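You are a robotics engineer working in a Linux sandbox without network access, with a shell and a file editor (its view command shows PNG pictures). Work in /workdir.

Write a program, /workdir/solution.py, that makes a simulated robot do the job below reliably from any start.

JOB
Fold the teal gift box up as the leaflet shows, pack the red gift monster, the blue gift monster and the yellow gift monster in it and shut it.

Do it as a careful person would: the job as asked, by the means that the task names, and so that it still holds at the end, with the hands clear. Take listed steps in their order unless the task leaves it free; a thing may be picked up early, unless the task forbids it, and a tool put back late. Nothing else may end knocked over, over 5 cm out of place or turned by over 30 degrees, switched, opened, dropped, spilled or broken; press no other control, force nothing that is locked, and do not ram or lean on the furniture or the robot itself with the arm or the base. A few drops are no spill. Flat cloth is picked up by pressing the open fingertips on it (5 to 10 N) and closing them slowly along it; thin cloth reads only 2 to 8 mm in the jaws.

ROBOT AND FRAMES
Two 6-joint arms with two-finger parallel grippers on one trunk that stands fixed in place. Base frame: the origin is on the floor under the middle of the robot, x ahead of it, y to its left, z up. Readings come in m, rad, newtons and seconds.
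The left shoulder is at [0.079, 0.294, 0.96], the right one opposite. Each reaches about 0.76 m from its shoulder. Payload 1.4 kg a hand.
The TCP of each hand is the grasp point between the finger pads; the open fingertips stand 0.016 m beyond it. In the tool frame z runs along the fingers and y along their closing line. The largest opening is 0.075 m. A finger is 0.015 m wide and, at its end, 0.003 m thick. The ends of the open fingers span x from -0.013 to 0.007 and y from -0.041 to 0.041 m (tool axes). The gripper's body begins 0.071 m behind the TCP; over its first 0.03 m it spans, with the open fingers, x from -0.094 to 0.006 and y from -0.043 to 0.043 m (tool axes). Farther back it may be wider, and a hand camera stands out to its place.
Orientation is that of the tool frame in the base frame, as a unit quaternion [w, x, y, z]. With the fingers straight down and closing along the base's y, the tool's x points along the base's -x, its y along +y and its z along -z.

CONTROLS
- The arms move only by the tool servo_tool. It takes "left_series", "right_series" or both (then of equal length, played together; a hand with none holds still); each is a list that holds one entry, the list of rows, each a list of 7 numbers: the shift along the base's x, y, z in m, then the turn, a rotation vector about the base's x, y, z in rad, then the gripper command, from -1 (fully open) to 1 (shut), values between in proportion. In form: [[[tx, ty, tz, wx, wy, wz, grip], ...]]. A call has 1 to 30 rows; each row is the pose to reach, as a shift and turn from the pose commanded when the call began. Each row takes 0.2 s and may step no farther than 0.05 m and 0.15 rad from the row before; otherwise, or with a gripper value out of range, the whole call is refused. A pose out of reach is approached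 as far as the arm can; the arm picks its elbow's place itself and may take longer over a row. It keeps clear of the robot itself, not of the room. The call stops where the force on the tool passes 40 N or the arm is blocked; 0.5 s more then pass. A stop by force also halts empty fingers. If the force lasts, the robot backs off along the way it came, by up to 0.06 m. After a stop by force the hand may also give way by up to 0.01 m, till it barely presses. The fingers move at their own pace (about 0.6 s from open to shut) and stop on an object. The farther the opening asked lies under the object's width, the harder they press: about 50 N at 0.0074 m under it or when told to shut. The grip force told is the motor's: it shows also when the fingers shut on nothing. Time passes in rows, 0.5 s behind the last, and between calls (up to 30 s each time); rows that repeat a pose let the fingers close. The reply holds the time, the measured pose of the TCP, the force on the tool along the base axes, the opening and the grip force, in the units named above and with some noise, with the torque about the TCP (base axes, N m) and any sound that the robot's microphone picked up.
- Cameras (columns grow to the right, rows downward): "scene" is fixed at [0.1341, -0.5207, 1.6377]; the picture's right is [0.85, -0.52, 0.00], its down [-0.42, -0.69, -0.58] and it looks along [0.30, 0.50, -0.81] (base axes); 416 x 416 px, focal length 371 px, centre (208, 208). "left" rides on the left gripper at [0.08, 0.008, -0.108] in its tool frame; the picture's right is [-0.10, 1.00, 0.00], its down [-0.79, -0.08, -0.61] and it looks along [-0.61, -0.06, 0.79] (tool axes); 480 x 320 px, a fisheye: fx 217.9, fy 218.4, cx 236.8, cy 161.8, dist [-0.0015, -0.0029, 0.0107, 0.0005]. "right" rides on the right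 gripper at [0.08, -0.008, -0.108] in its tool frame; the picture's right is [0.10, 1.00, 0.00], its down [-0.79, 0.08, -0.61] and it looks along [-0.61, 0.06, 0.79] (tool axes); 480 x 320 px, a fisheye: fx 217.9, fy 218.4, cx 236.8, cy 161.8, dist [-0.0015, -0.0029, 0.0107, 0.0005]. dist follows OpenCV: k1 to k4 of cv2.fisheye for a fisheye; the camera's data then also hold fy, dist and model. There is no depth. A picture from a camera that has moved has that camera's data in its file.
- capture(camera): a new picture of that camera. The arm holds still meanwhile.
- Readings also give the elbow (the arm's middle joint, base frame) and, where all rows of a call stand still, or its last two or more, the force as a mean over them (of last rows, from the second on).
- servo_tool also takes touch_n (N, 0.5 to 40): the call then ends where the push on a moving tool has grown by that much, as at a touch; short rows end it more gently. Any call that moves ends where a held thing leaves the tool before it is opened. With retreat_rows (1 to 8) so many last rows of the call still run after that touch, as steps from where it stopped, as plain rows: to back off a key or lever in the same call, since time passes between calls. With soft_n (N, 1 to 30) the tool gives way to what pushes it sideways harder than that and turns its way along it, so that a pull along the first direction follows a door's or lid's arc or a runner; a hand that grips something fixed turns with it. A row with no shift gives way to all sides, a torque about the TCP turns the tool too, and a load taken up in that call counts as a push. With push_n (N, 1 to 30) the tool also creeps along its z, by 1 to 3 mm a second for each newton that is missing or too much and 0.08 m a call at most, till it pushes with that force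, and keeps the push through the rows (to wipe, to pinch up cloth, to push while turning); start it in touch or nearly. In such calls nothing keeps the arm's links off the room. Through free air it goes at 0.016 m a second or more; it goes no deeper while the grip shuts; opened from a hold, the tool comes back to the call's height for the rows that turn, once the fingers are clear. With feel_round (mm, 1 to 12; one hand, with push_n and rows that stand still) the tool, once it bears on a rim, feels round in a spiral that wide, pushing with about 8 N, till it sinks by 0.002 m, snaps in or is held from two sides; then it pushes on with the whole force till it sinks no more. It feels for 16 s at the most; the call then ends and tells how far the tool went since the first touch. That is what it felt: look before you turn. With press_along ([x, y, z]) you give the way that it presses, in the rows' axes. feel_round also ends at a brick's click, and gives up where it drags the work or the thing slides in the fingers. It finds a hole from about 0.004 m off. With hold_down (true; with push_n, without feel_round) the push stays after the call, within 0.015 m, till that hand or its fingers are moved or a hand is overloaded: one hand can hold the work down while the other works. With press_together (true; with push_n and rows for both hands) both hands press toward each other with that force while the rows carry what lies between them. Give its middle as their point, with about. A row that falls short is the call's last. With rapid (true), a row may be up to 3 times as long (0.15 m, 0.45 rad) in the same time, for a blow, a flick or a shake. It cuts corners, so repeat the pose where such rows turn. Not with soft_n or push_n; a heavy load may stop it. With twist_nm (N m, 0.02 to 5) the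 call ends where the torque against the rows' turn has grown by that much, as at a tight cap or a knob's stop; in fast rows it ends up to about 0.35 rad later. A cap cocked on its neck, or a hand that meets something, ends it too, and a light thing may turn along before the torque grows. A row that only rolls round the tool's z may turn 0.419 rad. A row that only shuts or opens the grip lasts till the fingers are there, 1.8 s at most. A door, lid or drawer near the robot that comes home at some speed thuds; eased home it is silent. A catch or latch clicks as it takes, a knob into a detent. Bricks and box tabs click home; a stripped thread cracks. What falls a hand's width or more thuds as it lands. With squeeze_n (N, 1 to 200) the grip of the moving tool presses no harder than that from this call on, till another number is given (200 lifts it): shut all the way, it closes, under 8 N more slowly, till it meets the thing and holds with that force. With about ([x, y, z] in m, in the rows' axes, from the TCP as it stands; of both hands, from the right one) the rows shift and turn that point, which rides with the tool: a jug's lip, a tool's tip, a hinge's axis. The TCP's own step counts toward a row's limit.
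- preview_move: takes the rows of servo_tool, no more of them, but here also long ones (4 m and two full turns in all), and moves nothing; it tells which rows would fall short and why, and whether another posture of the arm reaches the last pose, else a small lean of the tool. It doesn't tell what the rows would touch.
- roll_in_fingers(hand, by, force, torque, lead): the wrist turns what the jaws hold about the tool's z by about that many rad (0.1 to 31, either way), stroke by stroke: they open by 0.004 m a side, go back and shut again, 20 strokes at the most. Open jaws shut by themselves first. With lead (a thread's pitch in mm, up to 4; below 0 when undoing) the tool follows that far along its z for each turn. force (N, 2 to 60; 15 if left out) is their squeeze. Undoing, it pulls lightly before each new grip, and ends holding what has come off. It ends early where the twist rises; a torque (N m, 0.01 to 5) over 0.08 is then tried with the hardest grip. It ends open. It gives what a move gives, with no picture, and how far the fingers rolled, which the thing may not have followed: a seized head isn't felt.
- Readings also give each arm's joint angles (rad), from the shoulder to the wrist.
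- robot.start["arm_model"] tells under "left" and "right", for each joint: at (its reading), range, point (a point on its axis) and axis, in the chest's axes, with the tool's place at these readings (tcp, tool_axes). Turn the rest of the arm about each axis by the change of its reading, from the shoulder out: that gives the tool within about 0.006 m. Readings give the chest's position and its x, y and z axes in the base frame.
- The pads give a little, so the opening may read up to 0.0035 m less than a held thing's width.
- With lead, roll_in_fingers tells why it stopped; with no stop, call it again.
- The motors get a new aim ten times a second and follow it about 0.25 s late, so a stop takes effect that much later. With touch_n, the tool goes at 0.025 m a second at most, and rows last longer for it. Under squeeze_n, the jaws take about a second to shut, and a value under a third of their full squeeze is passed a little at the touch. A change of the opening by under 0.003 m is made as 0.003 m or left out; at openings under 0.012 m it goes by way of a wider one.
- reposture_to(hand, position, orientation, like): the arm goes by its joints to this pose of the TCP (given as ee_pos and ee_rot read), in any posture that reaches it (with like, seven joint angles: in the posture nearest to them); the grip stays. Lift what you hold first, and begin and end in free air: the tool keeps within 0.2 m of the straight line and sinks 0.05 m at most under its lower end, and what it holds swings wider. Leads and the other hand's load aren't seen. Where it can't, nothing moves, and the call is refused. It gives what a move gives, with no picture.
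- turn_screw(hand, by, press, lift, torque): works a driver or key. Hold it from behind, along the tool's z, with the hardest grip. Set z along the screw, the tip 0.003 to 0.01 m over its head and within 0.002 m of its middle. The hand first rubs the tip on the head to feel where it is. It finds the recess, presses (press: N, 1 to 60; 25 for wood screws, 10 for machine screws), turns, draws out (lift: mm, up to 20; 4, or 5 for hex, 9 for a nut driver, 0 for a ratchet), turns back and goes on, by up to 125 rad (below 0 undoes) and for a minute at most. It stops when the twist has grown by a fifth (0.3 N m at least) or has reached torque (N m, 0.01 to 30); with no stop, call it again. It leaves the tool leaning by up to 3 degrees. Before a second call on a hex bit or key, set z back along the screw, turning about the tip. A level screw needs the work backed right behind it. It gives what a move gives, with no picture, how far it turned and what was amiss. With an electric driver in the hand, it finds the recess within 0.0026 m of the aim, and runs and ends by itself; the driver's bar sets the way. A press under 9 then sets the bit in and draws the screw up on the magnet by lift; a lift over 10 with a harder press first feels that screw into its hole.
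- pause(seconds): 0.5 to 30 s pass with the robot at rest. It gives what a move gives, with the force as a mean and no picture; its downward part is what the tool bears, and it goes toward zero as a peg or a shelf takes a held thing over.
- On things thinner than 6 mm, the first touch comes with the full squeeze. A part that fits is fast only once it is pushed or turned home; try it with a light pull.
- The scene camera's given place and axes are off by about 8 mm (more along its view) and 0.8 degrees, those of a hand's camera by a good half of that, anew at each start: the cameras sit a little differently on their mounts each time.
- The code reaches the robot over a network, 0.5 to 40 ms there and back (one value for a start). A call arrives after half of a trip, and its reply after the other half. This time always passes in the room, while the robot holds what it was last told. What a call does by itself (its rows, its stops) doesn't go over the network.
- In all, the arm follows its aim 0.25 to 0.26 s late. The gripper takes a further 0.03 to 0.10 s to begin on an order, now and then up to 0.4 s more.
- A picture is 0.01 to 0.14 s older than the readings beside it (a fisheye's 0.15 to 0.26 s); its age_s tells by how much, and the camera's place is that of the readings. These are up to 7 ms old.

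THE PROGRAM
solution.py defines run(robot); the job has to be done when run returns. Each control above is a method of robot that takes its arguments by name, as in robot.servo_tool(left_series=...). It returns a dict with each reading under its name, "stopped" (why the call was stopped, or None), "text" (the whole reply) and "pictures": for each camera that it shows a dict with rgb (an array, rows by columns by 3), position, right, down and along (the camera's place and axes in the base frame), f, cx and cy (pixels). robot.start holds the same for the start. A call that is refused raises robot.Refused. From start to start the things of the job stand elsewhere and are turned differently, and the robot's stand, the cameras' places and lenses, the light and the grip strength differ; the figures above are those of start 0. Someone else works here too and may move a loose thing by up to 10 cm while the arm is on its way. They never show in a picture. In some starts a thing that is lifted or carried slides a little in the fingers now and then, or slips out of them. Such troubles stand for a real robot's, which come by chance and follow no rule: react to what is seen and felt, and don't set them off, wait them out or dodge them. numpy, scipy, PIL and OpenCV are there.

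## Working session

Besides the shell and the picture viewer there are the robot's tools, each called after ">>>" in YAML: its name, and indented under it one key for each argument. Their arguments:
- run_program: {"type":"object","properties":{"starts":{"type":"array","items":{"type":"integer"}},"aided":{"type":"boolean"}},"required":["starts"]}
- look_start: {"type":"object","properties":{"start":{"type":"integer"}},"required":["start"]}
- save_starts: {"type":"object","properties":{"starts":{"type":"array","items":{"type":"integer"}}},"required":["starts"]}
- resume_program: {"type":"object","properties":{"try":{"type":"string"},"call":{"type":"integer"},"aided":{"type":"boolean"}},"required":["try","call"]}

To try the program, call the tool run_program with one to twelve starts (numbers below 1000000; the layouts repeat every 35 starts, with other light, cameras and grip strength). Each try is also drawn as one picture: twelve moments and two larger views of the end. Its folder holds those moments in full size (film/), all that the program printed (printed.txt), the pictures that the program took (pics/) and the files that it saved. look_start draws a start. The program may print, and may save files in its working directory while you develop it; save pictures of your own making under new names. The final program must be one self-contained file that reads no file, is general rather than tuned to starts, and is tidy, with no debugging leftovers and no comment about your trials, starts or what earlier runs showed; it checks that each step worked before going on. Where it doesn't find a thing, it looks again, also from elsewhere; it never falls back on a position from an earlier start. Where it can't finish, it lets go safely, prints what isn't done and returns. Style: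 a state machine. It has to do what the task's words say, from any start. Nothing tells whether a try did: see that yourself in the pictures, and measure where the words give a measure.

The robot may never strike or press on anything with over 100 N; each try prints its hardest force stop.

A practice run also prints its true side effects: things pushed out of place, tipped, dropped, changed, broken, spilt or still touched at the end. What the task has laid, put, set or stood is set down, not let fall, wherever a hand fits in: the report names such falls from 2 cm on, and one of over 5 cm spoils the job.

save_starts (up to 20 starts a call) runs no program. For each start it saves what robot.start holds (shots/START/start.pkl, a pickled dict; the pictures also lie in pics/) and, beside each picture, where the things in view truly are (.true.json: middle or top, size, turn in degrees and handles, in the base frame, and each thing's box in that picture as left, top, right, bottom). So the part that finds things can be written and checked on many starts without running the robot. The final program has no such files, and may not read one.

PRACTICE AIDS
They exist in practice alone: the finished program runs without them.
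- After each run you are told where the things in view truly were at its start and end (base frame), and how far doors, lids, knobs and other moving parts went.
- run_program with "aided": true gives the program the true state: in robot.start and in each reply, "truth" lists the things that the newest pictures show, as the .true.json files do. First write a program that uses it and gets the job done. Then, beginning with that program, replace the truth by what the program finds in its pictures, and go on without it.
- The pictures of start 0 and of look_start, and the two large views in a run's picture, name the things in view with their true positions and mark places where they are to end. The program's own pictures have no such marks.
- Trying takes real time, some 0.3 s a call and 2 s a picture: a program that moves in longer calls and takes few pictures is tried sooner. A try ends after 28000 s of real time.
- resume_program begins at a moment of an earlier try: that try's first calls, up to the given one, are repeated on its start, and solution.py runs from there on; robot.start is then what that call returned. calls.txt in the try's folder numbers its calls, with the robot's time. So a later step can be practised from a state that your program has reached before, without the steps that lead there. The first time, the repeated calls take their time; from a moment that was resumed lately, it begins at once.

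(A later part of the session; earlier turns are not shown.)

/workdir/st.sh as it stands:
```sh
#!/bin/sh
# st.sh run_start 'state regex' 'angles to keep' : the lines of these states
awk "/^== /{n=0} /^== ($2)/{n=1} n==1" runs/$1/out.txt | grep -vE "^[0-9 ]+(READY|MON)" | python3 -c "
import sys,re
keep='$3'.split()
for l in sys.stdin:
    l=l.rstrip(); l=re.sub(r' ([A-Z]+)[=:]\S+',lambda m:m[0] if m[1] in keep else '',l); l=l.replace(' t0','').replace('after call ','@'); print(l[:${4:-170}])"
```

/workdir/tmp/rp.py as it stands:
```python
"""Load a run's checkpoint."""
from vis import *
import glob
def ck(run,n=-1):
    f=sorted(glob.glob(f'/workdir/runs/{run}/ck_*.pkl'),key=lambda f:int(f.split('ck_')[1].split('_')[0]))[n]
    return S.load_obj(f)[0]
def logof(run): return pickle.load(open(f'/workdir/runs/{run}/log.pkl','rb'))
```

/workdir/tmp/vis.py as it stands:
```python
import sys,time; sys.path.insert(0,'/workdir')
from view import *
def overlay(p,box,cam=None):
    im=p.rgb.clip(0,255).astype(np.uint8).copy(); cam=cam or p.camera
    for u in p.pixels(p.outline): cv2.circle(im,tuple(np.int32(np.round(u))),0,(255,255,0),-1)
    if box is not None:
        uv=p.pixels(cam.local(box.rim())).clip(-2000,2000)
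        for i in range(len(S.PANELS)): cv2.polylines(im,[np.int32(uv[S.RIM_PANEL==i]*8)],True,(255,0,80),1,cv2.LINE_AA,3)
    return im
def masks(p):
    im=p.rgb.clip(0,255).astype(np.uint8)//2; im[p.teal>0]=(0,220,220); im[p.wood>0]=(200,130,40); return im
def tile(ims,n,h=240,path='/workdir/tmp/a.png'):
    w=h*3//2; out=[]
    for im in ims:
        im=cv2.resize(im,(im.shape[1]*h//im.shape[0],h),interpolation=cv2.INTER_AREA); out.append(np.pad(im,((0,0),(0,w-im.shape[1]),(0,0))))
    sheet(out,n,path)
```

```bash
cd /workdir; ./st.sh 093_start63 "shut|pack|BW|back_wall|lid_flap" "BW LID LF" 200 | cut -c1-200 | tail -60; grep -n "^==" runs/093_start63/out.txt | tail -22 | cut -c1-150; ls runs/093_start63 runs/093_start63/film | head -70 | tr '\n' ' '
```

```text
== back_wall @378 t=661.8
383 taken: L tip(-6 -67 19) err(-6 2 -5) F(0 0 1) g8.6 | box [410 136 743] -5 t1
384 rolled: L tip(7 104 144) err(7 6 0) F(0 -2 -1) g8.8 | box [432 218 815] -2 t86 BW=86
389 LOOK [ 5.5 -2.6 -0.2] 102948 0 | box [410 127 741] -6 BW=31?
== lid_flap @389 t=683.2
393 around: L tip(-12 251 109) err(-2 -0 -3) F(0 -0 0) g74.8 | box [410 127 741] -6 BW=31
394 edge: L tip(-11 249 109) err(-1 -2 -2) F(-1 1 0) g2.2 | box [411 127 741] -6 BW=32 LF=6
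395 flap in: L tip(-10 222 90) err(0 -3 -3) F(0 1 1) g2.2 | box [413 121 747] -5 t4 BW=28 LID=2 LF=118
400 LOOK [ 5.6 -2.9 -0.5] 96621 0 LF:65/60 | box [427 137 741] -3 BW=32 LF=60
== pack red @400 t=702.9
411 taken 270 25: R tip(50 -169 7) err(-1 -2 -6) F(-0 -0 2) g31.5 | box [427 137 741] -3 BW=32? LF=60
412 carried: R tip(-40 36 81) err(0 2 -9) F(-0 -1 0) g28.8 | box [427 137 741] -3 BW=32 LF=60
414 LOOK [ 5.7 -2.5 -0.1] 35853 584 LF:65/60 | box [427 137 741] -3 BW=32 LF=60
418 put: R tip(-44 28 6) err(-5 -5 -4) F(1 2 -3) g28.8 | box [427 137 741] -3 BW=32 LF=60
419 open: R tip(-44 28 8) err(-4 -5 -2) F(1 2 -4) g55.9 | box [421 135 741] -6 BW=30 LF=60
424 LOOK [ 5.7 -1.8 -0.1] 92889 139 LF:65/60 | box [421 135 741] -6 BW=30? LF=60
== pack blue @436 t=773.1
447 taken 270 25: R tip(160 -135 8) err(-0 -4 -5) F(-0 -0 2) g31.2 | box [339  69 741] -21 BW=30 LF=60
448 carried: R tip(33 32 86) err(-3 -1 -5) F(0 -1 2) g28.6 | box [339  69 741] -21 BW=30 LF=60?
452 LOOK [ 4.6 -1.7 -0.9] 53993 1814 LF:65/60 | box [339  69 741] -21 BW=30 LF=60
456 put: R tip(35 31 7) err(-1 -3 -4) F(-0 0 1) g28.6 | box [339  69 741] -21 BW=30 LF=60
457 open: R tip(37 31 8) err(0 -2 -3) F(-0 1 0) g55.7 | box [331  75 741] -22 BW=29 LF=60
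462 LOOK [ 5.7 -2.7 -0.5] 89726 0 LF:65/60 | box [331  75 741] -22 BW=29 LF=60
== pack yellow @462 t=810.6
473 taken 270 25: R tip(165 -200 9) err(-4 -0 -4) F(-0 -1 4) g31.5 | box [331  75 741] -22 BW=29 LF=60
474 carried: R tip(-44 -20 89) err(-4 1 -2) F(1 -0 0) g28.8 | box [331  75 741] -22 BW=29 LF=60
478 LOOK [ 4.9 -2.1 -0.2] 66756 1158 | box [331  75 741] -22 BW=29 LF=60
482 put: R tip(-41 -29 8) err(-2 -9 -3) F(0 1 1) g28.8 | box [331  74 741] -22 BW=29 LF=60
483 open: R tip(-43 -29 8) err(-3 -8 -2) F(1 1 0) g55.9 | box [325  74 741] -24 BW=29 LF=60
488 LOOK [ 4.7 -1.7 -0.2] 85341 0 | box [325  74 741] -24 BW=29 LF=60
== shut @500 t=880.5
505 ready: L tip(-2 229 54) err(-2 -3 -6) F(0 1 0) g0.0 R tip(77 -20 45) err(-5 -0 -6) F(-1 -0 -11) g0.0 | box [428 130 741] -11 BW=28 LF=60
506 upright: L tip(-6 75 101) err(-6 -1 -6) F(2 -3 -2) g0.0 R tip(77 -20 45) err(-5 0 -6) F(-1 -0 -12) g0.0 | box [427 130 741] -11 BW=90 LID=9 LF=60
507 leaning: L tip(-3 60 74) err(-3 -9 1) F(-0 -1 -5) g69.7 R tip(75 -20 45) err(-6 0 -6) F(-1 -0 -12) g0.0 | box [425 128 741] -9 BW=90 LID=42 LF=60
508 low: L tip(-4 54 65) err(-3 -6 0) F(0 -1 -4) g69.7 R tip(75 -20 45) err(-6 0 -6) F(-1 -0 -12) g0.0 | box [425 128 741] -9 BW=90 LID=51 LF=60
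509 free: L tip(-4 54 64) err(-4 -6 -0) F(0 -1 -4) g69.7 R tip(82 -119 62) err(-0 1 -4) F(-1 -2 1) g0.0 | box [425 128 741] -9 BW=90 LID=52 LF=60?
510 before: L tip(-5 52 55) err(-5 -2 -1) F(1 -2 -4) g70.0 R tip(7 -118 76) err(-2 1 -4) F(0 -1 1) g0.0 | box [425 127 741] -9 BW=90 LID=62 LF=60
511 bent: L tip(-5 45 58) err(-5 -8 3) F(1 -5 -7) g69.5 R tip(9 -49 65) err(1 1 10) F(0 7 -2) g0.0 | box [425 120 741] -7 BW=90 LID=59 LF=125
512 near: L tip(-5 45 55) err(-4 -5 7) F(2 -7 -16) g70.0 R tip(9 -54 57) err(0 -4 4) F(0 7 -2) g0.0 | box [425 120 741] -7 BW=90 LID=62 LF=120
513 in: L tip(-6 49 42) err(-5 -2 0) F(1 -4 -18) g70.0 R tip(7 -63 50) err(-2 -10 -7) F(0 5 -0) g0.0 | box [425 121 741] -7 BW=86 LID=83 LF=112
514 off: L tip(-4 47 42) err(-4 -4 3) F(1 -1 -17) g70.2 R tip(12 -102 84) err(3 3 -1) F(-0 -0 1) g0.0 | box [425 121 741] -7 BW=90 LID=83 LF=106
515 pressed: L tip(-4 47 42) err(-4 -4 5) F(1 -0 -19) g70.2 | box [425 121 741] -7 BW=90 LID=84 LF=105
520 LOOK [ 7.3 -3.2 -0.3] 64492 18 | box [430 107 741] -8 BW=51 LID=47 LF=67
136:== drag after call 274 t=464.1
141:== raise_wing left after call 285 t=481.1
148:== press_wing left after call 299 t=505.6
154:== drag after call 312 t=523.4
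159:== raise_wing right after call 324 t=551.3
166:== press_wing right after call 338 t=576.4
172:== press_wing right after call 353 t=593.7
178:== drag after call 366 t=612.2
183:== back_wall after call 378 t=661.8
188:== lid_flap after call 389 t=683.2
195:== pack red after call 400 t=702.9
205:== drag after call 424 t=738.4
211:== pack blue after call 436 t=773.1
221:== pack yellow after call 462 t=810.6
231:== drag after call 488 t=847.5
237:== shut after call 500 t=880.5
252:== drag after call 520 t=910.5
257:== drag after call 530 t=927.5
263:== drag after call 544 t=949.8
268:== drag after call 557 t=970.5
273:== drag after call 570 t=991.0
274:== END ('drag',) after call 570 t=991.0 real=1561 cpu=176 box [452 174 741] -19 t0 FW=90 WT=80 IW=99 BW=31 LID=75 LF=67 LS=89 LFE=90? LBE=100 LLW=
runs/093_start63: calls.txt ck_101_165.20.pkl ck_113_184.00.pkl ck_117_186.90.pkl ck_129_206.20.pkl ck_133_209.10.pkl ck_141_225.40.pkl ck_145_229.10.pkl ck_152_268.80.pkl ck_156_272.90.pkl ck_167_289.30.pkl ck_171_292.50.pkl ck_183_310.60.pkl ck_187_313.40.pkl ck_195_329.90.pkl ck_199_333.20.pkl ck_210_349.10.pkl ck_214_351.90.pkl ck_225_370.00.pkl ck_229_373.20.pkl ck_236_391.60.pkl ck_240_395.50.pkl ck_247_414.10.pkl ck_251_419.00.pkl ck_270_459.40.pkl ck_274_464.10.pkl ck_281_477.10.pkl ck_285_481.10.pkl ck_295_502.50.pkl ck_299_505.60.pkl ck_308_520.30.pkl ck_312_523.40.pkl ck_320_547.50.pkl ck_324_551.30.pkl ck_334_573.40.pkl ck_338_576.40.pkl ck_347_589.00.pkl ck_353_593.70.pkl ck_362_608.90.pkl ck_366_612.20.pkl ck_374_656.90.pkl ck_378_661.80.pkl ck_385_679.30.pkl ck_389_683.20.pkl ck_396_700.00.pkl ck_400_702.90.pkl ck_420_734.10.pkl ck_424_738.40.pkl ck_432_768.80.pkl ck_436_773.10.pkl ck_458_806.70.pkl ck_462_810.60.pkl ck_484_843.40.pkl ck_488_847.50.pkl ck_496_876.00.pkl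 ck_500_880.50.pkl ck_516_907.60.pkl ck_520_910.50.pkl ck_526_922.20.pkl ck_530_927.50.pkl ck_538_943.00.pkl ck_544_949.80.pkl ck_551_963.90.pkl ck_557_970.50.pkl ck_564_984.00.pkl ck_570_991.00.pkl ck_72_121.00.pkl ck_76_125.60.pkl ck_97_162.30.pkl 
```

```bash
cd /workdir; sed -n '200,275p' runs/093_start63/out.txt | grep -E "MON|HALT|^==|LOOK|drag|taken" | sed -E 's/ (FW|WT|IW|LS|RS|LFE|RFE)=[^ ]+//g' | cut -c1-210; ls runs/093_start63/pics | tail -42 | grep png | tr '\n' ' '; cat tmp/lk.py
```

```text
414 LOOK [ 5.7 -2.5 -0.1] 35853 584 LF:65/60 LS:97/92 LLW:102/96 RBE:98/92 | box [427 137 741] -3 t0 BW=32 LF=60 LBE=90 LLW=96 RBE=92 RLW=96?
424 LOOK [ 5.7 -1.8 -0.1] 92889 139 LF:65/60 LS:97/89 LLW:102/96 RLW:101/96 | box [421 135 741] -6 t0 BW=30? LF=60 LBE=90 LLW=96 RBE=92? RLW=96
424 MON b[42, -235] y[23, -307] r[-45, 28] ['red'] | [-44, 31, 19] [47, -237, 19] [29, -316, 20]
== drag after call 424 t=738.4
429 taken (-1, 0, 0, 1) -> [340.  70. -20.]: L tip(-85 0 23) err(1 0 -4) F(-0 0 2) g3.3 | box [424 134 741] -6 t0 BW=30 LF=60? LBE=90 LLW=96 RBE=92 RLW=96?
431 dragged: L tip(-152 -54 26) err(10 -1 -1) F(-3 -1 -2) g2.2 | box [349  66 743] -19 t1 BW=30 LF=60? LBE=90 LLW=96 RBE=92 RLW=96?
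436 LOOK [ 6.7 -1.2 -0.7] 92161 0 LF:65/60 LLW:102/96 RLW:101/96 | box [339  69 741] -21 t0 BW=30 LF=60 LBE=90 LLW=96 RBE=92? RLW=96
436 MON b[152, -128] y[155, -203] r[-52, 36] ['red'] | [-46, 31, 19] [160, -126, 19] [163, -206, 20]
== pack blue after call 436 t=773.1
440 MON y[158, -201] r[-45, 27] b[160, -129] ['red'] | [-46, 31, 19] [160, -126, 19] [163, -206, 20]
443 MON y[158, -201] r[-38, 21] b[160, -132] ['red'] | [-46, 31, 19] [160, -126, 19] [163, -206, 20]
447 taken 270 25: R tip(160 -135 8) err(-0 -4 -5) F(-0 -0 2) g31.2 | box [339  69 741] -21 t0 BW=30 LF=60 LBE=90 LLW=96 RBE=92? RLW=96?
452 LOOK [ 4.6 -1.7 -0.9] 53993 1814 LF:65/60 LS:97/92 LLW:102/96 RS:100/92 RBE:99/92 | box [339  69 741] -21 t0 BW=30 LF=60 LBE=90 LLW=96 RBE=92 RLW=96
462 LOOK [ 5.7 -2.7 -0.5] 89726 0 LF:65/60 LS:97/92 LLW:102/96 RS:96/91 | box [331  75 741] -22 t0 BW=29 LF=60 LBE=90 LLW=96 RBE=92? RLW=96
462 MON y[168, -201] r[-53, 36] b[42, 35] ['blue', 'red'] | [-46, 30, 19] [42, 35, 18] [176, -206, 20]
== pack yellow after call 462 t=810.6
466 MON r[-42, 28] b[46, 32] y[172, -202] ['blue', 'red'] | [-46, 30, 19] [42, 35, 18] [176, -206, 20]
469 MON r[-42, 28] b[46, 32] y[170, -201] ['blue', 'red'] | [-46, 30, 19] [42, 35, 18] [176, -206, 20]
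473 taken 270 25: R tip(165 -200 9) err(-4 -0 -4) F(-0 -1 4) g31.5 | box [331  75 741] -22 t0 BW=29 LF=60 LBE=90 LLW=96 RBE=92? RLW=96?
478 LOOK [ 4.9 -2.1 -0.2] 66756 1158 LS:97/92 LLW:102/96 RS:95/91 RBE:99/92 | box [331  75 741] -22 t0 BW=29 LF=60 LBE=90 LLW=96 RBE=92 RLW=96?
488 LOOK [ 4.7 -1.7 -0.2] 85341 0 LS:97/91 LLW:103/96 RS:95/91 | box [325  74 741] -24 t0 BW=29 LF=60 LBE=90 LLW=96 RBE=92? RLW=96
488 MON r[-52, 38] b[44, 35] y[-44, -30] ['blue', 'red', 'yellow'] | [-47, 31, 19] [42, 37, 18] [-44, -41, 19]
== drag after call 488 t=847.5
493 taken (-1, 0, 0, 1) -> [430. 130. -10.]: L tip(-86 -0 25) err(-0 -0 -1) F(-0 0 1) g3.3 | box [327  72 741] -24 t0 BW=29 LF=60? LBE=90 LLW=96 RBE=92 RLW=96
495 dragged: L tip(-4 74 28) err(11 1 2) F(-1 -2 -2) g2.2 | box [439 128 744] -10 t1 BW=29 LF=60? LBE=90 LLW=96 RBE=92 RLW=96
500 LOOK [ 5.2 -2.  -0.6] 84091 0 LS:97/92 LLW:103/96 RS:96/91 | box [427 129 741] -11 t0 BW=28 LF=60 LBE=90 LLW=96 RBE=92? RLW=96
500 MON r[-47, 28] b[44, 35] y[-47, -33] ['blue', 'red', 'yellow'] | [-46, 31, 19] [43, 37, 18] [-44, -40, 19]
== shut after call 500 t=880.5
520 LOOK [ 7.3 -3.2 -0.3] 64492 18 LS:97/92 LBE:94/89 LLW:103/95 | box [430 107 741] -8 t0 BW=51 LID=47 LF=67 LBE=89 LLW=95 RBE=89? RLW=96
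520 MON r[-49, 25] b[41, 32] y[-48, -28] ['blue', 'red', 'yellow'] | [-46, 30, 19] [43, 37, 18] [-42, -36, 19]
== drag after call 520 t=910.5
   HALT 524 the box is not as it was
530 LOOK [ 5.9 -1.7 -0.9] 64616 1319 LLW:103/96 RBE:99/93 RLW:102/96 | box [426 107 741] -5 t0 BW=51 LID=47 LF=67 LBE=92 LLW=96 RBE=93 RLW=96
530 MON r[-56, 18] b[47, 17] y[-49, -27] ['blue', 'red', 'yellow'] | [-51, 20, 19] [49, 17, 18] [-43, -36, 19]
== drag after call 530 t=927.5
535 taken (-1, 0, 180, 1) -> [370. 115.  10.]: L tip(-67 17 65) err(18 16 38) F(-2 -1 -22) g0.0 | box [419 149 741] -7 t0 BW=38 LID=128 LF=66 LBE=172 LLW=135 RBE=112? RLW=135
   HALT 535 the left hand is empty
544 LOOK [5.9 4.7 0.1] 72354 833 FW:80/90 IW:110/99 BW:46/31 LID:64/75 LF:90/66 LS:97/89 LBE:94/100 LLW:103/96 RBE:110/100 RLW:110/96 | box [419 149 741] -7 t0 BW=31 LID=75 LF=66 LBE=100 LLW=96 RBE=100 RLW=96
544 MON r[-60, -3] b[56, -22] y[-38, -29] ['blue', 'yellow'] | [-61, -5, 19] [58, -15, 18] [-38, -38, 26]
== drag after call 544 t=949.8
   HALT 548 the box is not as it was
557 LOOK [ 7.8  2.7 -0.1] 79000 1616 FW:81/90 IW:109/99 BW:39/26 LID:64/74 LF:92/67 LS:97/89 LBE:94/100 LLW:103/96 RBE:111/100 RLW:109/96 | box [433 148 741] -10 t0 BW=26 LID=74 LF=67 LBE=100 LLW=96 RBE=100 RLW
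557 MON r[-70, -8] b[57, -22] y[-39, -29] ['blue', 'yellow'] | [-62, -4, 19] [59, -15, 18] [-38, -37, 26]
== drag after call 557 t=970.5
   HALT 561 the box is not as it was
570 LOOK [ 8.5 -1.5 -0.1] 78638 1478 IW:109/99 BW:40/31 LID:69/75 LF:89/67 LS:96/89 LBE:94/100 LLW:103/96 RLW:109/96 | box [452 174 741] -19 t0 BW=31 LID=75 LF=67 LBE=100 LLW=96 RBE=100? RLW=96
570 MON r[-64, 3] b[58, -21] y[-38, -24] ['yellow'] | [-62, -7, 19] [59, -17, 18] [-37, -39, 26]
== drag after call 570 t=991.0
== END ('drag',) after call 570 t=991.0 real=1561 cpu=176 box [452 174 741] -19 t0 BW=31 LID=75 LF=67 LBE=100 LLW=96 RBE=100? RLW=96
542_left.png 543_right.png 546_left.png 547_right.png 562_left.png 563_right.png 567_left.png 573_left.png 574_right.png 578_left.png 585_left.png 586_right.png 588_scene.png 592_left.png 598_left.png 599_right.png 601_scene.png 605_left.png 611_left.png 612_right.png 614_scene.png """Overlay the looks of a run: lk.py run:n [run:n...]"""
from rp import *
import functools
logof=functools.lru_cache(2)(logof)
def looks_of(run): return pickle.load(open(f'/workdir/runs/{run}/looks.pkl','rb'))
RIG=S.Rig(type('R',(),dict(start=pickle.load(open('/workdir/shots/0/start.pkl','rb')))))
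def hands_of(e):
    out=[]
    for a in RIG.arms:
        a.read(e['r']); a.offset=e['arms'][a.name]['offset'] if e['arms'] else np.zeros(6); out+=[a.pose()(p) for p in S.hand_parts(a.opening)[1:]]
    return out
def pics_at(run,n):
    L=logof(run); k=[l for l in looks_of(run) if l['n']==n and l['cams']][-1]; out=[]
    caps=[[e for e in L if e['call']=='capture' and e['n']<=n and c[0] in e['pics']][-1] for c in k['cams']]
    for e,(name,R,p) in zip(caps,k['cams']):
        P=S.Picture(e['pics'][name]); P.camera=S.Frame(R,p); P.sort(hands_of(e)); P.name=name; out.append(P)
    return k,out,caps[-1]['truth']
def mkbox(t): return S.Box(*t[0],t[1])
if __name__=='__main__':
    ims=[]
    for a in sys.argv[1:]:
        run,n=a.split(':'); k,ps,_=pics_at(run,int(n))
        for p in ps:
            m=masks(p); m[p.clear==0]//=3; ims+=[overlay(p,mkbox(k['box'])),m]
    tile(ims,4,220)
```

```bash
cd /workdir; ls runs/093_start63/film; cat runs/093_start63/calls.txt | sed -n '505,530p' | cut -c1-120; cat tmp/rp.py | head -60
```

```text
00_0s.png
01_60s.png
02_89s.png
03_132s.png
04_190s.png
05_259s.png
06_358s.png
07_448s.png
08_644s.png
09_879s.png
10_950s.png
11_991s.png
505 887.2 s servo_tool
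506 889.6 s servo_tool
507 891.5 s servo_tool
508 892.5 s servo_tool
509 894.6 s servo_tool
510 897.2 s servo_tool
511 900.2 s servo_tool
512 901.3 s servo_tool
513 902.7 s servo_tool
514 904.4 s servo_tool
515 905.6 s servo_tool
516 907.6 s servo_tool
517 908.9 s servo_tool
518 910.5 s pause
519 910.5 s capture
520 910.5 s capture
521 914.9 s servo_tool
522 918.4 s servo_tool
523 919.9 s pause
524 919.9 s capture
525 921.3 s servo_tool
526 922.2 s servo_tool
527 926.0 s servo_tool
528 927.5 s pause
529 927.6 s capture
530 927.6 s capture
"""Load a run's checkpoint."""
from vis import *
import glob
def ck(run,n=-1):
    f=sorted(glob.glob(f'/workdir/runs/{run}/ck_*.pkl'),key=lambda f:int(f.split('ck_')[1].split('_')[0]))[n]
    return S.load_obj(f)[0]
def logof(run): return pickle.load(open(f'/workdir/runs/{run}/log.pkl','rb'))
```

```bash
cd /workdir; cat src/b_arm.py
```

```text
# ---------------------------------------------------------------- arms

JOINTS = [0, 1, 3, 4, 5, 6]
STIFFNESS = np.array([80, 80, 80, 10, 10, 10]) * 1e3    # N mm per radian
OPEN = 75.0
ELBOW_BENT = 0.4    # radians; a straighter elbow gains no reach
JOINT_ROOM = np.array([0.04, 0.04, 0.24, 0.04, 0.04, 0.04])    # radians that planned poses keep from the joints' ends
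MAX_LEAD = 100.0    # a command much farther from the tool than this counts as blocked
PALM = np.array([*product((7, -44, -94), (-45, 45), (-71, -90))])
WRIST = np.array([*product((-75, -13), (-31, 31), (-130, -190)), *product([96], (-18, 18), (-102, -128))])
FINGER = np.array([(0, 2, 16), (7, 11, -20), (-42, 11, -20), (7, 17, -41), (-68, 11, -41), (7, 22, -62), (-44, 16, -62), (-94, 10, -62), (7, 0, -62)])


def hand_parts(gap):
    """Points on the parts of a hand, in its own frame."""
    return [WRIST, PALM] + [(FINGER + (0, gap / 2, 0)) * (1, s, 1) for s in (-1, 1)]


def meets_trunk(tool, margin=0):
    """Whether the hand would meet the robot's trunk or a shoulder."""
    x, y, z = tool([(80, 0, -115), (0, 0, 0), (-20, 35, -90), (-20, -35, -90), (-80, 27, -65), (-80, -27, -65), (-44, 0, -170)]).T
    return np.any((x < 196 + margin) & (z < 878 + margin) | (norm(np.c_[x, abs(y), z] - (80, 303, 960)) < 95))


class Chain:
    """Kinematics of one arm; joint angles are in radians."""

    def __init__(self, model, chest):
        self.points = (np.array(model["point"])[JOINTS] + chest) * 1000
        axes = np.array(model["axis"])[JOINTS]
        self.axes = axes / norm(axes)[:, None]
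        self.zero = np.array(model["at"])[JOINTS]
        self.low, self.high = np.array(model["range"])[JOINTS].T
        self.low[2] = ELBOW_BENT
        self.tool = Frame(expr(logr(np.array(model["tool_axes"]).T)), (np.array(model["tcp"]) + chest) * 1000)

    def links(self, q):
        """The tool's frame, and each joint's place and axis."""
        R, t, points, axes = EYE, np.zeros(3), np.empty((6, 3)), np.empty((6, 3))
        for i in range(6):
            points[i], axes[i] = R @ self.points[i] + t, R @ self.axes[i]
            R = R @ expr(self.axes[i] * (q[i] - self.zero[i]))
            t = points[i] - R @ self.points[i]
        return Frame(R @ self.tool.R, R @ self.tool.p + t), points, axes

    def pose(self, q):
        return self.links(q)[0]

    def jacobian(self, q, point=(0, 0, 0)):
        tool, points, axes = self.links(q)
        return np.cross(axes, tool(point) - points).T

    def solve(self, goal, q, point=(0, 0, 0)):
        """Joint angles that bring this point of the tool to its goal, the tool leaning where it must.
        With them come the distance and the angle (degrees) that are left."""
        low, high, target = self.low + JOINT_ROOM, self.high - 0.04, goal(point)
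        for i in range(80):
            tool, points, axes = self.links(q)
            weight = 200 if i < 20 else 25
            e = np.r_[target - tool(point), weight * logr(goal.R @ tool.R.T)]
            J = np.vstack([np.cross(axes, tool(point) - points).T, weight * axes.T])
            pull = J.T @ e
            J = J * ~((q <= low) & (pull < 0) | (q >= high) & (pull > 0))
            dq = np.linalg.solve(J.T @ J + (1 + 0.05 * e @ e + 30 * norm(e[:3])) * np.eye(6), J.T @ e)
            if e @ e < 1e-4 or i > 20 and np.abs(dq).max() < 1e-4:
                break
            q = np.clip(q + dq * min(1, 0.4 / np.abs(dq).max()), low, high)
        return q, norm(e[:3]), np.degrees(norm(e[3:]) / weight)


class Way:
    """A way-point: a point of the hand goes to `at` in `frame`, with the tool turned as R and pushing with `push`.
    `finger` picks that point: the middle of the tips (0), the tip on the tool's +y (1) or -y (-1) side.
    An `escape` may begin too near other things."""

    def __init__(self, frame, at, R, gap=None, finger=0, push=(0, 0, 0), point=(0, 0, 16), step=40, turn=8, rows=1, stay=0, slack=10, margin=0, escape=False):
        self.at, self.R, self.push = frame(at), frame.R @ R, frame.R @ np.array(push, float)
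        self.gap, self.finger, self.point, self.margin, self.escape = gap, finger, np.array(point, float), margin, escape
        self.step, self.turn, self.rows, self.stay, self.slack = step, np.radians(turn), rows, stay, slack

    def offset(self, gap):
        return self.point + (0, self.finger * gap / 2, 0)

    def tool(self):
        return Frame(self.R, self.at - self.R @ self.offset(self.gap or 0))


class Arm:
    """One arm: its calibration, and commands that allow for its soft, rubbing joints."""

    def __init__(self, name, start):
        self.name, self.side = name, -1 if name == "left" else 1
        self.chain = Chain(start["arm_model"][name], start["chest position"])
        self.shoulder = self.chain.points[0, :2]
        self.offset, self.reach = np.zeros(6), np.array([0, 0, -4.0])
        self.q, self.table, self.most_lead = self.chain.zero, None, MAX_LEAD
        self.read(start)
        self.gap, self.sent, self.sent_q = self.opening, self.told, self.q
        self.relax()

    def read(self, reply):
        w, x, y, z = reply[self.name + "_ee_rot"]
        self.told = Frame(Rotation.from_quat([x, y, z, w]).as_matrix(), np.array(reply[self.name + "_ee_pos"]) * 1000)
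        self.before, self.q = self.q, np.array(reply[self.name + "_joint angles"])[JOINTS]
        self.opening = reply[self.name + "_opening"] * 1000

    def relax(self):
        """Give up the goal and any push; the next move begins where the tool is."""
        self.goal, self.push = self.q.copy(), np.zeros(3)
        self.sense, self.trim, self.load = np.zeros(6), np.zeros(6), np.zeros(6)

    def pose(self, q=None):
        """Where the tool truly is at these joint readings."""
        return self.chain.pose((self.q if q is None else q) + self.offset).sub(at=self.reach)

    def solve(self, frame, q, point=(0, 0, 16)):
        q, miss, lean = self.chain.solve(frame.sub(at=-self.reach), q + self.offset, point + self.reach)
        return q - self.offset, miss, lean

    def friction(self, q):
        """How far each joint trails its command, in radians."""
        tool, points, _ = self.chain.links(q)
        centres = np.array([points[2], points[3], points[4], points[5] + 50 * tool.R[:, 2]])
        weight = (norm((centres - points[0])[:, :2]) - 20) @ [7.4, 7.4, 8.8, 6.9]
        return np.array([0.004, 3e-6 * weight, 0.019, 0.019, 0.015, 0.014])

    def plan(self, ways):
        """Rows of (joint angles, push, push's joint lead, gap) through the way-points."""
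        q, push, gap, rows = self.goal, self.push, self.gap, []
        tool = self.pose(q)
        for way in ways:
            start, turn = tool(way.offset(gap)), logr(way.R @ tool.R.T)
            last_gap = gap if way.gap is None else way.gap
            n = int(max(way.rows, np.ceil(norm(way.at - start) / way.step), np.ceil(norm(turn) / way.turn)))
            for k in np.arange(1, n + 1) / n:
                R, g, f = expr(turn * k) @ tool.R, gap + (last_gap - gap) * k, push + (way.push - push) * k
                target = Frame(R, start + (way.at - start) * k - R @ way.offset(g))
                q, miss, lean = self.solve(target, q, way.offset(g))
                if miss > 2 or lean > (way.slack if k == 1 else 30):
                    raise Halt(f"the {self.name} hand cannot reach {target.p.round()}")
                load = self.chain.jacobian(q, way.offset(g) + self.reach).T @ f / STIFFNESS
                load *= min(1, self.most_lead * np.interp(q[2], (0.66, 0.84), (0.72, 1)) / max(norm(self.chain.jacobian(q) @ load), 1))
                share = next((share for share in (1, 0.8, 0.6) if way.escape or not meets_trunk(self.chain.pose(q + share * load))), None)
                if share is None:
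                    raise Halt(f"the {self.name} hand would meet the trunk at {target.p.round()}")
                hand, margin = self.pose(q)(np.vstack(hand_parts(g))), way.margin if k == 1 else min(0, way.margin)
                if self.table and not way.escape and self.table.in_the_way(hand, self.chain.links(q)[1], margin):
                    raise Halt(f"the {self.name} arm would come too near something at {target.p.round()}")
                load = share * load
                rows.append((q, f, load, g))
            rows += rows[-1:] * way.stay
            tool, push, gap = self.pose(q), way.push, last_gap
        return rows

    def can(self, ways):
        try:
            return bool(self.plan(ways))
        except Halt:
            return False

    def command(self, q, push, load, gap):
        change = q - self.goal
        self.sense = np.clip(self.sense + change / 0.003, -1, 1)
        self.trim = self.trim * np.exp(-np.abs(change) / 0.15)
        self.goal, self.push, self.load, self.gap = q, push, load, gap
        return self.lead(q)

    def lead(self, q):
        return np.clip(q + self.sense * self.friction(q) + self.trim + self.load, self.chain.low + 0.025, self.chain.high - 0.025)

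    def force(self, lag):
        """The push of the fingertips that this lag of the joints amounts to."""
        weights = 1 / self.friction(self.q).clip(0.008)
        J = (self.chain.jacobian(self.q, (0, 0, 16)) / STIFFNESS * weights).T
        return np.linalg.lstsq(J, lag * weights, rcond=None)[0]

    def observe(self, limit):
        """Take what the joints trail by, beyond their friction, into the next commands."""
        lag, rub, moved = self.sent_q - self.q - self.load, self.friction(self.q), self.q - self.before
        self.trim = np.where(np.abs(moved) > 0.002, lag - np.sign(moved) * rub, np.clip(self.trim, lag - rub, lag + rub))
        self.trim *= min(1, limit / max(norm(self.force(self.trim)), 0.01))

    def follow(self, q, push, load, gap):
        self.goal, self.push, self.load, self.gap = q, push, load, gap
        self.sense = np.clip((q - self.q) / 0.003, -1, 1)
        return self.lead(q)

    def error(self):
        return self.pose(self.goal).p - self.pose().p


class Rig:
    """Both arms, moved together."""

    def __init__(self, robot):
        self.robot, self.reply, self.clicks, self.astray = robot, robot.start, 0, False
        self.arms = self.left, self.right = Arm("left", robot.start), Arm("right", robot.start)

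    def twin(self):
        """A copy that only plans its moves."""
        twin = copy(self)
        twin.robot, twin.arms = None, (copy(self.left), copy(self.right))
        twin.left, twin.right = twin.arms
        return twin

    def plans(self, paths):
        """The arms' rows, of one length."""
        plans = {arm: arm.plan(ways if isinstance(ways, list) else [ways]) or [(arm.goal, arm.push, arm.load, arm.gap)]
                 for arm, ways in paths.items()}
        return [{arm: plan[min(i, len(plan) - 1)] for arm, plan in plans.items()} for i in range(max(map(len, plans.values()), default=0))]

    def move(self, paths, hold=0, laden=False, **options):
        """Go through the way-points at one go."""
        steps = self.plans(paths)
        self.play([{arm: (arm.command(*row), row[3]) for arm, row in step.items()} for step in steps + steps[-1:] * hold], laden, **options)

    def track(self, paths, limit=5):
        """Go row by row, and make up for whatever holds the hands back, up to `limit` newtons."""
        for step in self.plans(paths):
            for arm in step:
                arm.observe(limit)
            self.play([{arm: (arm.follow(*row), row[3]) for arm, row in step.items()}])

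    def settle(self, *arms, within=1.5, tries=2, limit=2):
        """Takes out what the hands are off by in free air."""
        for _ in range(tries):
            off = {arm: [] for arm in arms if norm(arm.error()) > within}
            if off:
                self.track(off, limit)

    def play(self, steps, laden=False, **options):
        """Send rows of joint angles and gaps. It is no matter if a row falls slightly short, nor, unless `laden`,
        if something leaves the jaws."""
        if steps and not self.robot:
            for arm in steps[-1]:
                arm.q, arm.opening = arm.goal, max(arm.gap, 2)
        held = {arm: (arm.sent_q, arm.gap) for arm in self.arms}
        while steps and self.robot:
            steps = self.in_short_rows(steps)
            stop = self.send(steps[:30], options)
            if not stop:
                steps = steps[30:]
                continue
            short = re.search(r"short by (\S+) m and (\S+) rad", stop)
            slight = short and float(short[1]) < 0.016 and float(short[2]) < 0.1
            if not slight and (laden or "left the tool" not in stop):
                raise Halt(f"the move was cut short ({stop})")
            row = int(re.search(r"row (\d+)", stop)[1])
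            steps = [held | step for step in (steps[row:] or steps[row - 2:row - 1] if slight else steps[max(1, row - 1):])]

    @staticmethod
    def in_short_rows(steps):
        rows, last = [], {arm: (arm.sent_q, arm.sent) for arm in steps[0]}
        for step in steps:
            for n in range(1, 60):
                parts = {arm: np.linspace(last[arm][0], q, n + 1)[1:] for arm, (q, _) in step.items()}
                poses = {arm: [last[arm][1]] + [arm.chain.pose(q) for q in part] for arm, part in parts.items()}
                if all(norm(a.p - b.p) < 48 and norm(logr(a.R @ b.R.T)) < 0.146 for p in poses.values() for a, b in zip(p, p[1:])):
                    break
            rows += [{arm: (parts[arm][i], step[arm][1]) for arm in step} for i in range(n)]
            last = {arm: (parts[arm][-1], poses[arm][-1]) for arm in step}
        return rows

    def send(self, rows, options):
        """One call of the robot; tells why it was stopped or fell short, if it did."""
        def entry(arm, q, gap):
            pose = arm.chain.pose(q)
            return [*((pose.p - arm.sent.p) / 1000).tolist(), *logr(pose.R @ arm.sent.R.T).tolist(), float(np.clip(1 - 2 * gap / OPEN, -1, 1))]
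        self.take(self.robot.servo_tool(**{arm.name + "_series": [[entry(arm, *row[arm]) for row in rows]] for arm in rows[0]}, **options))
        for arm, (q, _) in rows[-1].items():
            arm.sent_q, arm.sent = q, arm.chain.pose(q)
        short = {arm: f"{key}: {how}" for arm in self.arms for key, how in self.reply.items() if key.startswith(arm.name + " hand")}
        for arm in self.arms if self.reply["stopped"] else short:
            if f"({arm.name} hand): the arm was blocked" in str(self.reply["stopped"]):
                arm.most_lead = max(70, arm.most_lead - 15)
            arm.sent_q, arm.sent, self.astray = arm.q.copy(), arm.told, True
        return self.reply["stopped"] or ", ".join(short.values())

    def take(self, reply):
        self.reply = reply
        self.clicks += str(reply.get("heard", "")).count("click")
        for arm in self.arms:
            arm.read(reply)

    def resync(self):
        """After a cut-short move the pose that the robot is holding is only roughly known. This sets it anew, in free air."""
        with suppress(self.robot.Refused):
            for arm in self.arms if self.astray else ():
                q, pose = arm.q, arm.chain.pose(arm.q)
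                x, y, z, w = Rotation.from_matrix(pose.R).as_quat().tolist()
                self.take(self.robot.reposture_to(hand=arm.name, position=(pose.p / 1000).tolist(), orientation=[w, x, y, z], like=np.insert(q, 2, 0).tolist()))
                arm.sent_q, arm.sent = q, pose
                arm.relax()
            self.astray = False
```

```bash
cd /workdir; cat src/c_box.py src/f_table.py
```

```text
# ---------------------------------------------------------------- the box

# Box axes: origin under the base's middle, +x to the right, +y toward the lid.
# Each panel is given on the flat blank: parent, a point of its crease, the way from the crease outward, outline.
CARD = 3.0
MID = CARD / 2


def both_halves(half):
    return half + [(-x, y) for x, y in reversed(half)]


def blank_panels():
    panels = {
        "base": (None, None, None, both_halves([(89, -74), (89, 74)])),
        "front wall": ("base", (0, -74), (0, -1), both_halves([(90, -123.5), (90, -74)])),
        "wall top": ("front wall", (0, -123.5), (0, -1), both_halves([(86, -130), (86, -123.5)])),
        "inner wall": ("wall top", (0, -130), (0, -1),
                       both_halves([(33, -176), (33, -179), (66, -179), (66, -176), (83, -176), (85.5, -130)])),
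        "back wall": ("base", (0, 74), (0, 1), both_halves([(88.5, 74), (88.5, 123)])),
        "lid": ("back wall", (0, 123), (0, 1), both_halves([(84.5, 123), (84.5, 261)])),
        "lid flap": ("lid", (0, 261), (0, 1), both_halves([(79, 261), (68, 301)]))}
    right = {
        "side": ("base", (89, 0), (1, 0), [(89, -71), (138, -71), (138, 71), (89, 71)]),
        "front ear": ("side", (114, -71), (0, -1), [(92, -71), (92, -129), (126, -129), (136, -109), (136.5, -71)]),
        "back ear": ("side", (114, 71), (0, 1), [(92.5, 71), (136.5, 71), (136, 107), (126, 127), (92.5, 127)]),
        "lid wing": ("lid", (84.5, 190), (1, 0),
                     [(84.5, 129), (93, 132), (104, 142), (115, 156), (125.5, 175), (125.5, 238), (84.5, 254)])}
    for s, hand in (-1, "left "), (1, "right "):
        for name, (parent, pivot, out, outline) in right.items():
            panels[hand + name] = (hand + parent if parent == "side" else parent, (s * pivot[0], pivot[1]),
                                   (s * out[0], out[1]), [(s * x, y) for x, y in outline[::s]])
    return panels


PANELS = blank_panels()
CREASES = [name for name in PANELS if name != "base"]


def rim_points(outline):
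    """Points a few millimetres apart along an outline, and its direction there."""
    corners = np.c_[outline, np.full(len(outline), MID)]
    points, along = [], []
    for a, b in zip(corners, np.roll(corners, -1, 0)):
        n = int(norm(b - a) // 5) + 1
        points += list(a + (b - a) * (np.arange(n)[:, None] + 0.5) / n)
        along += [unit(b - a)] * n
    turn = np.sign(cv2.contourArea(np.float32(outline), True))
    return np.array(points), np.array(along) * turn


def lineage(name):
    return [] if name == "base" else lineage(PANELS[name][0]) + [name]


RIMS = [rim_points(panel[3]) for panel in PANELS.values()]
RIM_PANEL = np.concatenate([np.full(len(points), i) for i, (points, _) in enumerate(RIMS)])
MOVED_BY = np.array([[name in lineage(panel) for name in CREASES] for panel in PANELS])


MIDDLE_OF_BLANK, FRICTION_RADIUS = np.array([0, 55, 0]), 145


def blank_pushes():
    """The ways to push the flat blank with a fingertip, from its notches and edges. For each: where the tip comes down,
    where it meets the card, and the blank's places as the tip goes on in even steps."""
    nooks = [(92, -135, 135, 45), (104, 135, 205, 50), (86, 263, 222, 30), (132, 205, 180, 0), (20, -183, 90, 0), (50, -185, 90, 0),
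             (15, 307, 270, 0), (45, 307, 270, 0), *((144, y, 180, 0) for y in (-85, -30, 15, 55, 90))]
    pushes = []
    for (x, y, inward, cone), s in product(nooks, (-1, 1)):
        tip = np.array([s * x, y, 0])
        for angle in np.unique(inward + cone * np.linspace(-1, 1, 5)):
            arm, shift = tip - MIDDLE_OF_BLANK, np.array([s * cos(angle), sin(angle), 0])
            spin = np.cross(arm, shift) / FRICTION_RADIUS ** 2
            step = (shift - np.cross(spin, MIDDLE_OF_BLANK) + np.degrees(spin)) / norm(shift + np.cross(spin, arm))
            places = list(accumulate([5 * step] * 63, placed, initial=np.zeros(3)))
            pushes.append((tip - 22 * np.array([s * cos(inward), sin(inward), 0]), tip, places[::3]))
    return map(np.array, zip(*pushes))


LANDINGS, CONTACTS, PUSHED = blank_pushes()


class Box:
    """The box's place on the table and the angle of each crease."""

    def __init__(self, x, y, yaw, angles=None):
        self.place = np.array([x, y, wrap(yaw)], float)
        self.angles = {name: 0.0 for name in CREASES} | (angles or {})
        self.frame = on_table(*self.place)
        self.frames = {"base": self.frame}

    def bent(self, angles):
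        return Box(*self.place, self.angles | angles)

    def moved(self, place):
        return Box(*place, self.angles)

    def covered(self):
        """Whether the lid leans over the box."""
        return self.angles["back wall"] + self.angles["lid"] > 110

    def panel(self, name, angle=None):
        """The frame that takes points of the flat blank to where this panel has them."""
        if angle is None:
            if name not in self.frames:
                self.frames[name] = self.panel(name, self.angles[name])
            return self.frames[name]
        parent, pivot, out, _ = PANELS[name]
        return self.panel(parent).turned(rot(out[1] * angle, -out[0] * angle), np.array([*pivot, MID]))

    def rim(self):
        """Points along all panels' edges."""
        return np.vstack([self.panel(name)(points) for name, (points, _) in zip(PANELS, RIMS)])

    def rim_axes(self):
        """At each of those points, the edge's direction and the panel's normal."""
        along = np.vstack([along @ self.panel(name).R.T for name, (_, along) in zip(PANELS, RIMS)])
        return along, np.array([self.panel(name).R[:, 2] for name in PANELS])[RIM_PANEL]

    def hinges(self):
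        """A point on each crease and its axis."""
        creases = [(self.panel(parent), pivot, out) for parent, pivot, out, _ in map(PANELS.get, CREASES)]
        return np.array([(F((*pivot, MID)), F.R @ (out[1], -out[0], 0)) for F, pivot, out in creases]).transpose(1, 0, 2)


# ---------------------------------------------------------------- the table and what lies on it

CELL = 5
XS, YS = np.arange(100, 1000, CELL), np.arange(-500, 950, CELL)
CELLS = np.stack(np.meshgrid(XS, YS, [TABLE], indexing="ij"), -1)[:, :, 0]
TRAY = np.array([125, 55])    # half its length and width


def beyond_tray(tray, points):
    """How far these points lie outside a tray at this place."""
    out = np.abs((points[..., :2] - tray[:2]) @ rot(z=tray[2])[:2, :2]) - TRAY
    return norm(out.clip(0)) + out.max(-1).clip(None, 0)


class Table:
    """The table's front edge, the wall at its left end, the foot of the leaflet, and the place of the tray."""

    def __init__(self, pictures, box):
        votes, steps = np.zeros(CELLS.shape[:2], np.float32), []
        for picture in pictures:
            uv = picture.project(CELLS)
            bare = at_pixels(picture.bare(), uv)
            votes += bare
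            light = np.log(at_pixels(picture.rgb.sum(-1), uv) + 60)
            seen = (bare[3:] & bare[2:-1])[:, np.abs(YS - 100) < 350]
            step = (np.abs(light[2:-1] - light[:-3]) > 0.12)[:, np.abs(YS - 100) < 350]
            steps.append([(step & seen).sum(1), seen.sum(1)])
        votes = cv2.medianBlur(votes, 3)
        rim = box.rim()
        covered = np.zeros(votes.shape, np.uint8)
        for i in range(len(PANELS)):
            cv2.fillPoly(covered, [np.int32((rim[RIM_PANEL == i, 1::-1] - (YS[0], XS[0])) / CELL + 0.5)], 1)
        free = np.maximum((votes / (0.6 * cv2.dilate(votes, disc(14)) + 1)).clip(0, 1), cv2.dilate(covered, disc(1)))
        self.tray = self.find_tray(free)
        stepped, seen = np.sum(steps, 0)
        edges = XS[1:-2][(stepped > 0.45 * seen + 20) & (XS[1:-2] < rim[:, 0].min() + 15)]
        self.edge = max(edges, default=XS[0])
        self.wall = YS[(free[np.abs(XS - 500) < 100].mean(0) > 0.5) & (YS > 0)].max()
        if self.tray is not None:
            free[beyond_tray(self.tray, CELLS) < 40] = 1
        ahead = np.abs(YS - 200) < 200
        blocked = (cv2.dilate(free, disc(1))[:, ahead] < 0.5) & (XS[:, None] > 620) | (XS[:, None] == XS[-1])
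        foot = XS[blocked.argmax(0)] - CELL
        near = foot < np.percentile(foot, 20) + 60
        self.foot = np.polyval(theilslopes(foot[near], YS[ahead][near], method="joint")[:2], (0, 400))

    def leaflet(self, y):
        return np.interp(y, (0, 400), self.foot)

    @staticmethod
    def find_tray(free):
        """The oblong of the tray's size that is least like the table, with table all round it."""
        patch = np.stack(np.meshgrid(*[np.arange(-32, 33) * CELL] * 2, [TABLE], indexing="ij"), -1)[:, :, 0]
        within = (np.abs(CELLS[..., 0] - 430) < 250) & (np.abs(CELLS[..., 1] + 130) < 280)
        found = []
        for yaw in np.arange(-90, 90, 3):
            out = beyond_tray((0, 0, yaw), patch)
            inside, around = out < -2, (out > 2) & (out < 22)
            score = cv2.filter2D(free, -1, around / around.sum() - inside / inside.sum()) * within
            found.append((score.max(), *CELLS.reshape(-1, 3)[score.argmax(), :2], yaw))
        score, *place = max(found)
        return np.array(place) if score > 0.25 else None

    def gaps(self, box, places):
        """The room that the box has at each of these places: to the tray, the wall, the leaflet, the robot and the table's edge."""
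        corners = cv2.convexHull(np.float32(box.frame.local(box.rim())[:, :2]))[:, 0]
        corners = np.linspace(corners, np.roll(corners, 1, 0), 200).transpose(1, 0, 2).reshape(-1, 2)
        corners = corners[np.unique(np.cumsum(norm(np.diff(corners, axis=0))) // 30, return_index=True)[1]]
        points = placed(places[..., None, :], np.c_[corners, 0 * corners[:, 0]])
        x, y = points[..., 0], points[..., 1]
        return beyond_tray(self.tray, points).min(-1), self.wall - y.max(-1), (self.leaflet(y) - x).min(-1) + 10, x.min(-1) / 3 - 20, (x.mean(-1) - self.edge) / 3

    def crowding(self, box, places, on_the_way=False):
        """How much the box lacks in room at each of these places; on its way it needs no more than it has now."""
        had = self.gaps(box, box.place) if on_the_way else [25] * 5
        return sum(((25 - gap).clip(0) ** 2 - max(0, 25 - now) ** 2).clip(0) for gap, now in zip(self.gaps(box, places), had))

    def pushes(self, box, goal, shoulders):
        """The first pushes of the best series that bring the flat blank to its goal: each push's number, and its number of steps."""
        places, costs, firsts, found = box.place[None], np.zeros(1), None, []
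        for margin in 0, 25, 25, 25, 25:
            ahead = placed(places[:, None, None], PUSHED)
            tips = placed(ahead, CONTACTS[:, None])
            tips[:, :, 0] = placed(places[:, None], LANDINGS)
            x, y, _ = np.moveaxis(tips, -1, 0)
            room = np.min([x - max(225, self.edge + 15), self.leaflet(y) - 50 - x, self.wall - np.interp(x, (250, 550), (200, 95)) - y,
                           beyond_tray(self.tray, tips) - 25], 0)
            able = np.any([np.cumprod(np.minimum(room, 235 - np.abs(norm(tips[..., :2] - at) - 410)) > margin, 2) for at in shoulders], 0)
            toll = np.full(able.shape, 1e9)
            toll[able] = 2 + self.crowding(box, ahead[able], True) / 10
            toll[:, :, 0] = 50
            cost = costs[:, None, None] + toll.cumsum(2)
            off = np.c_[placed(ahead, MIDDLE_OF_BLANK).reshape(-1, 3) - placed(goal, MIDDLE_OF_BLANK)]
            off[:, 2] = 2.5 * wrap(off[:, 2])
            score = cost.ravel() + 3 * norm(off)
            score[::PUSHED.shape[1]] = 1e9
            best = score.argsort()[:5000]
            best = best[np.sort(np.unique(off[best] // 25, axis=0, return_index=True)[1])[:150]]
            node, push, steps = np.unravel_index(best, able.shape)
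            firsts = np.c_[push, steps] if firsts is None else firsts[node]
            places, costs = ahead[node, push, steps], cost[node, push, steps]
            found += zip(score[best], *firsts.T)
        self.best = min(found)  # dev
        return list(dict.fromkeys((push, steps) for score, push, steps in sorted(found) if score < 1e8))

    def route(self, box, goal):
        """Places along which the box can be dragged to its goal, turning on the way where there is room."""
        first, last, routes = placed(box.place, MIDDLE_OF_BLANK), placed(goal, MIDDLE_OF_BLANK), []
        vias = [(first + last)[:2] / 2] + [(x, y) for x in range(340, 600, 30) for y in range(100, 480, 40)]
        turn = wrap(last[2] - first[2])
        for a, b in (0, 1), (0.5, 0.5), (0, 0.6), (0.4, 1), (0.2, 0.8):
            knots = np.array([[first, (*via, first[2] + a * turn), (*via, first[2] + b * turn), (*last[:2], first[2] + turn)] for via in vias])
            places = placed(np.concatenate([np.linspace(knots[:, i], knots[:, i + 1], 9, axis=1)[:, 1:] for i in range(3)], 1), -MIDDLE_OF_BLANK)
            lengths = norm(np.diff(knots, axis=1) * (1, 1, 2)).repeat(8, 1) / 8
            costs = ((self.crowding(box, places, True) + 30) * lengths).sum(1)
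            routes.append((costs.min(), places[costs.argmin()]))
        places = min(routes, key=lambda route: route[0])[1]
        gone = np.r_[0, np.cumsum(norm(np.diff(np.vstack([box.place, places]), axis=0) * (1, 1, 3)) + 1e-6)]
        marks = np.linspace(0, gone[-1], int(gone[-1] / 20) + 3)
        return np.array([np.interp(marks, gone, column) for column in np.vstack([box.place, places]).T]).T

    def holds(self, points):
        x, y = points[..., 0], points[..., 1]
        return (x > self.edge) & (x < self.leaflet(y) - 20) & (y < self.wall) & (y > self.tray[1] - 250)

    def overhang(self, box, panel):
        return self.edge - box.rim()[RIM_PANEL == list(PANELS).index(panel), 0].min()

    def in_the_way(self, hand, joints, margin):
        """Whether an arm comes too near the wall or the leaflet, or passes over the table or the tray's load by less than `margin`."""
        x, y, z = hand.T - [[0], [0], [TABLE]]
        over_tray = self.tray is not None and np.any(z - margin < np.interp(beyond_tray(self.tray, hand), (-18, 0, 10, 11), (46, 22, 14, -99)))
        low = margin > 0 and z.min() < margin + 15 or joints[:, 2].min() < TABLE + 60
        return over_tray or low or max(y.max() + 30, joints[:, 1].max() + 100) > self.wall or np.any(x - 0.25 * z > self.leaflet(y) - 15)
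```

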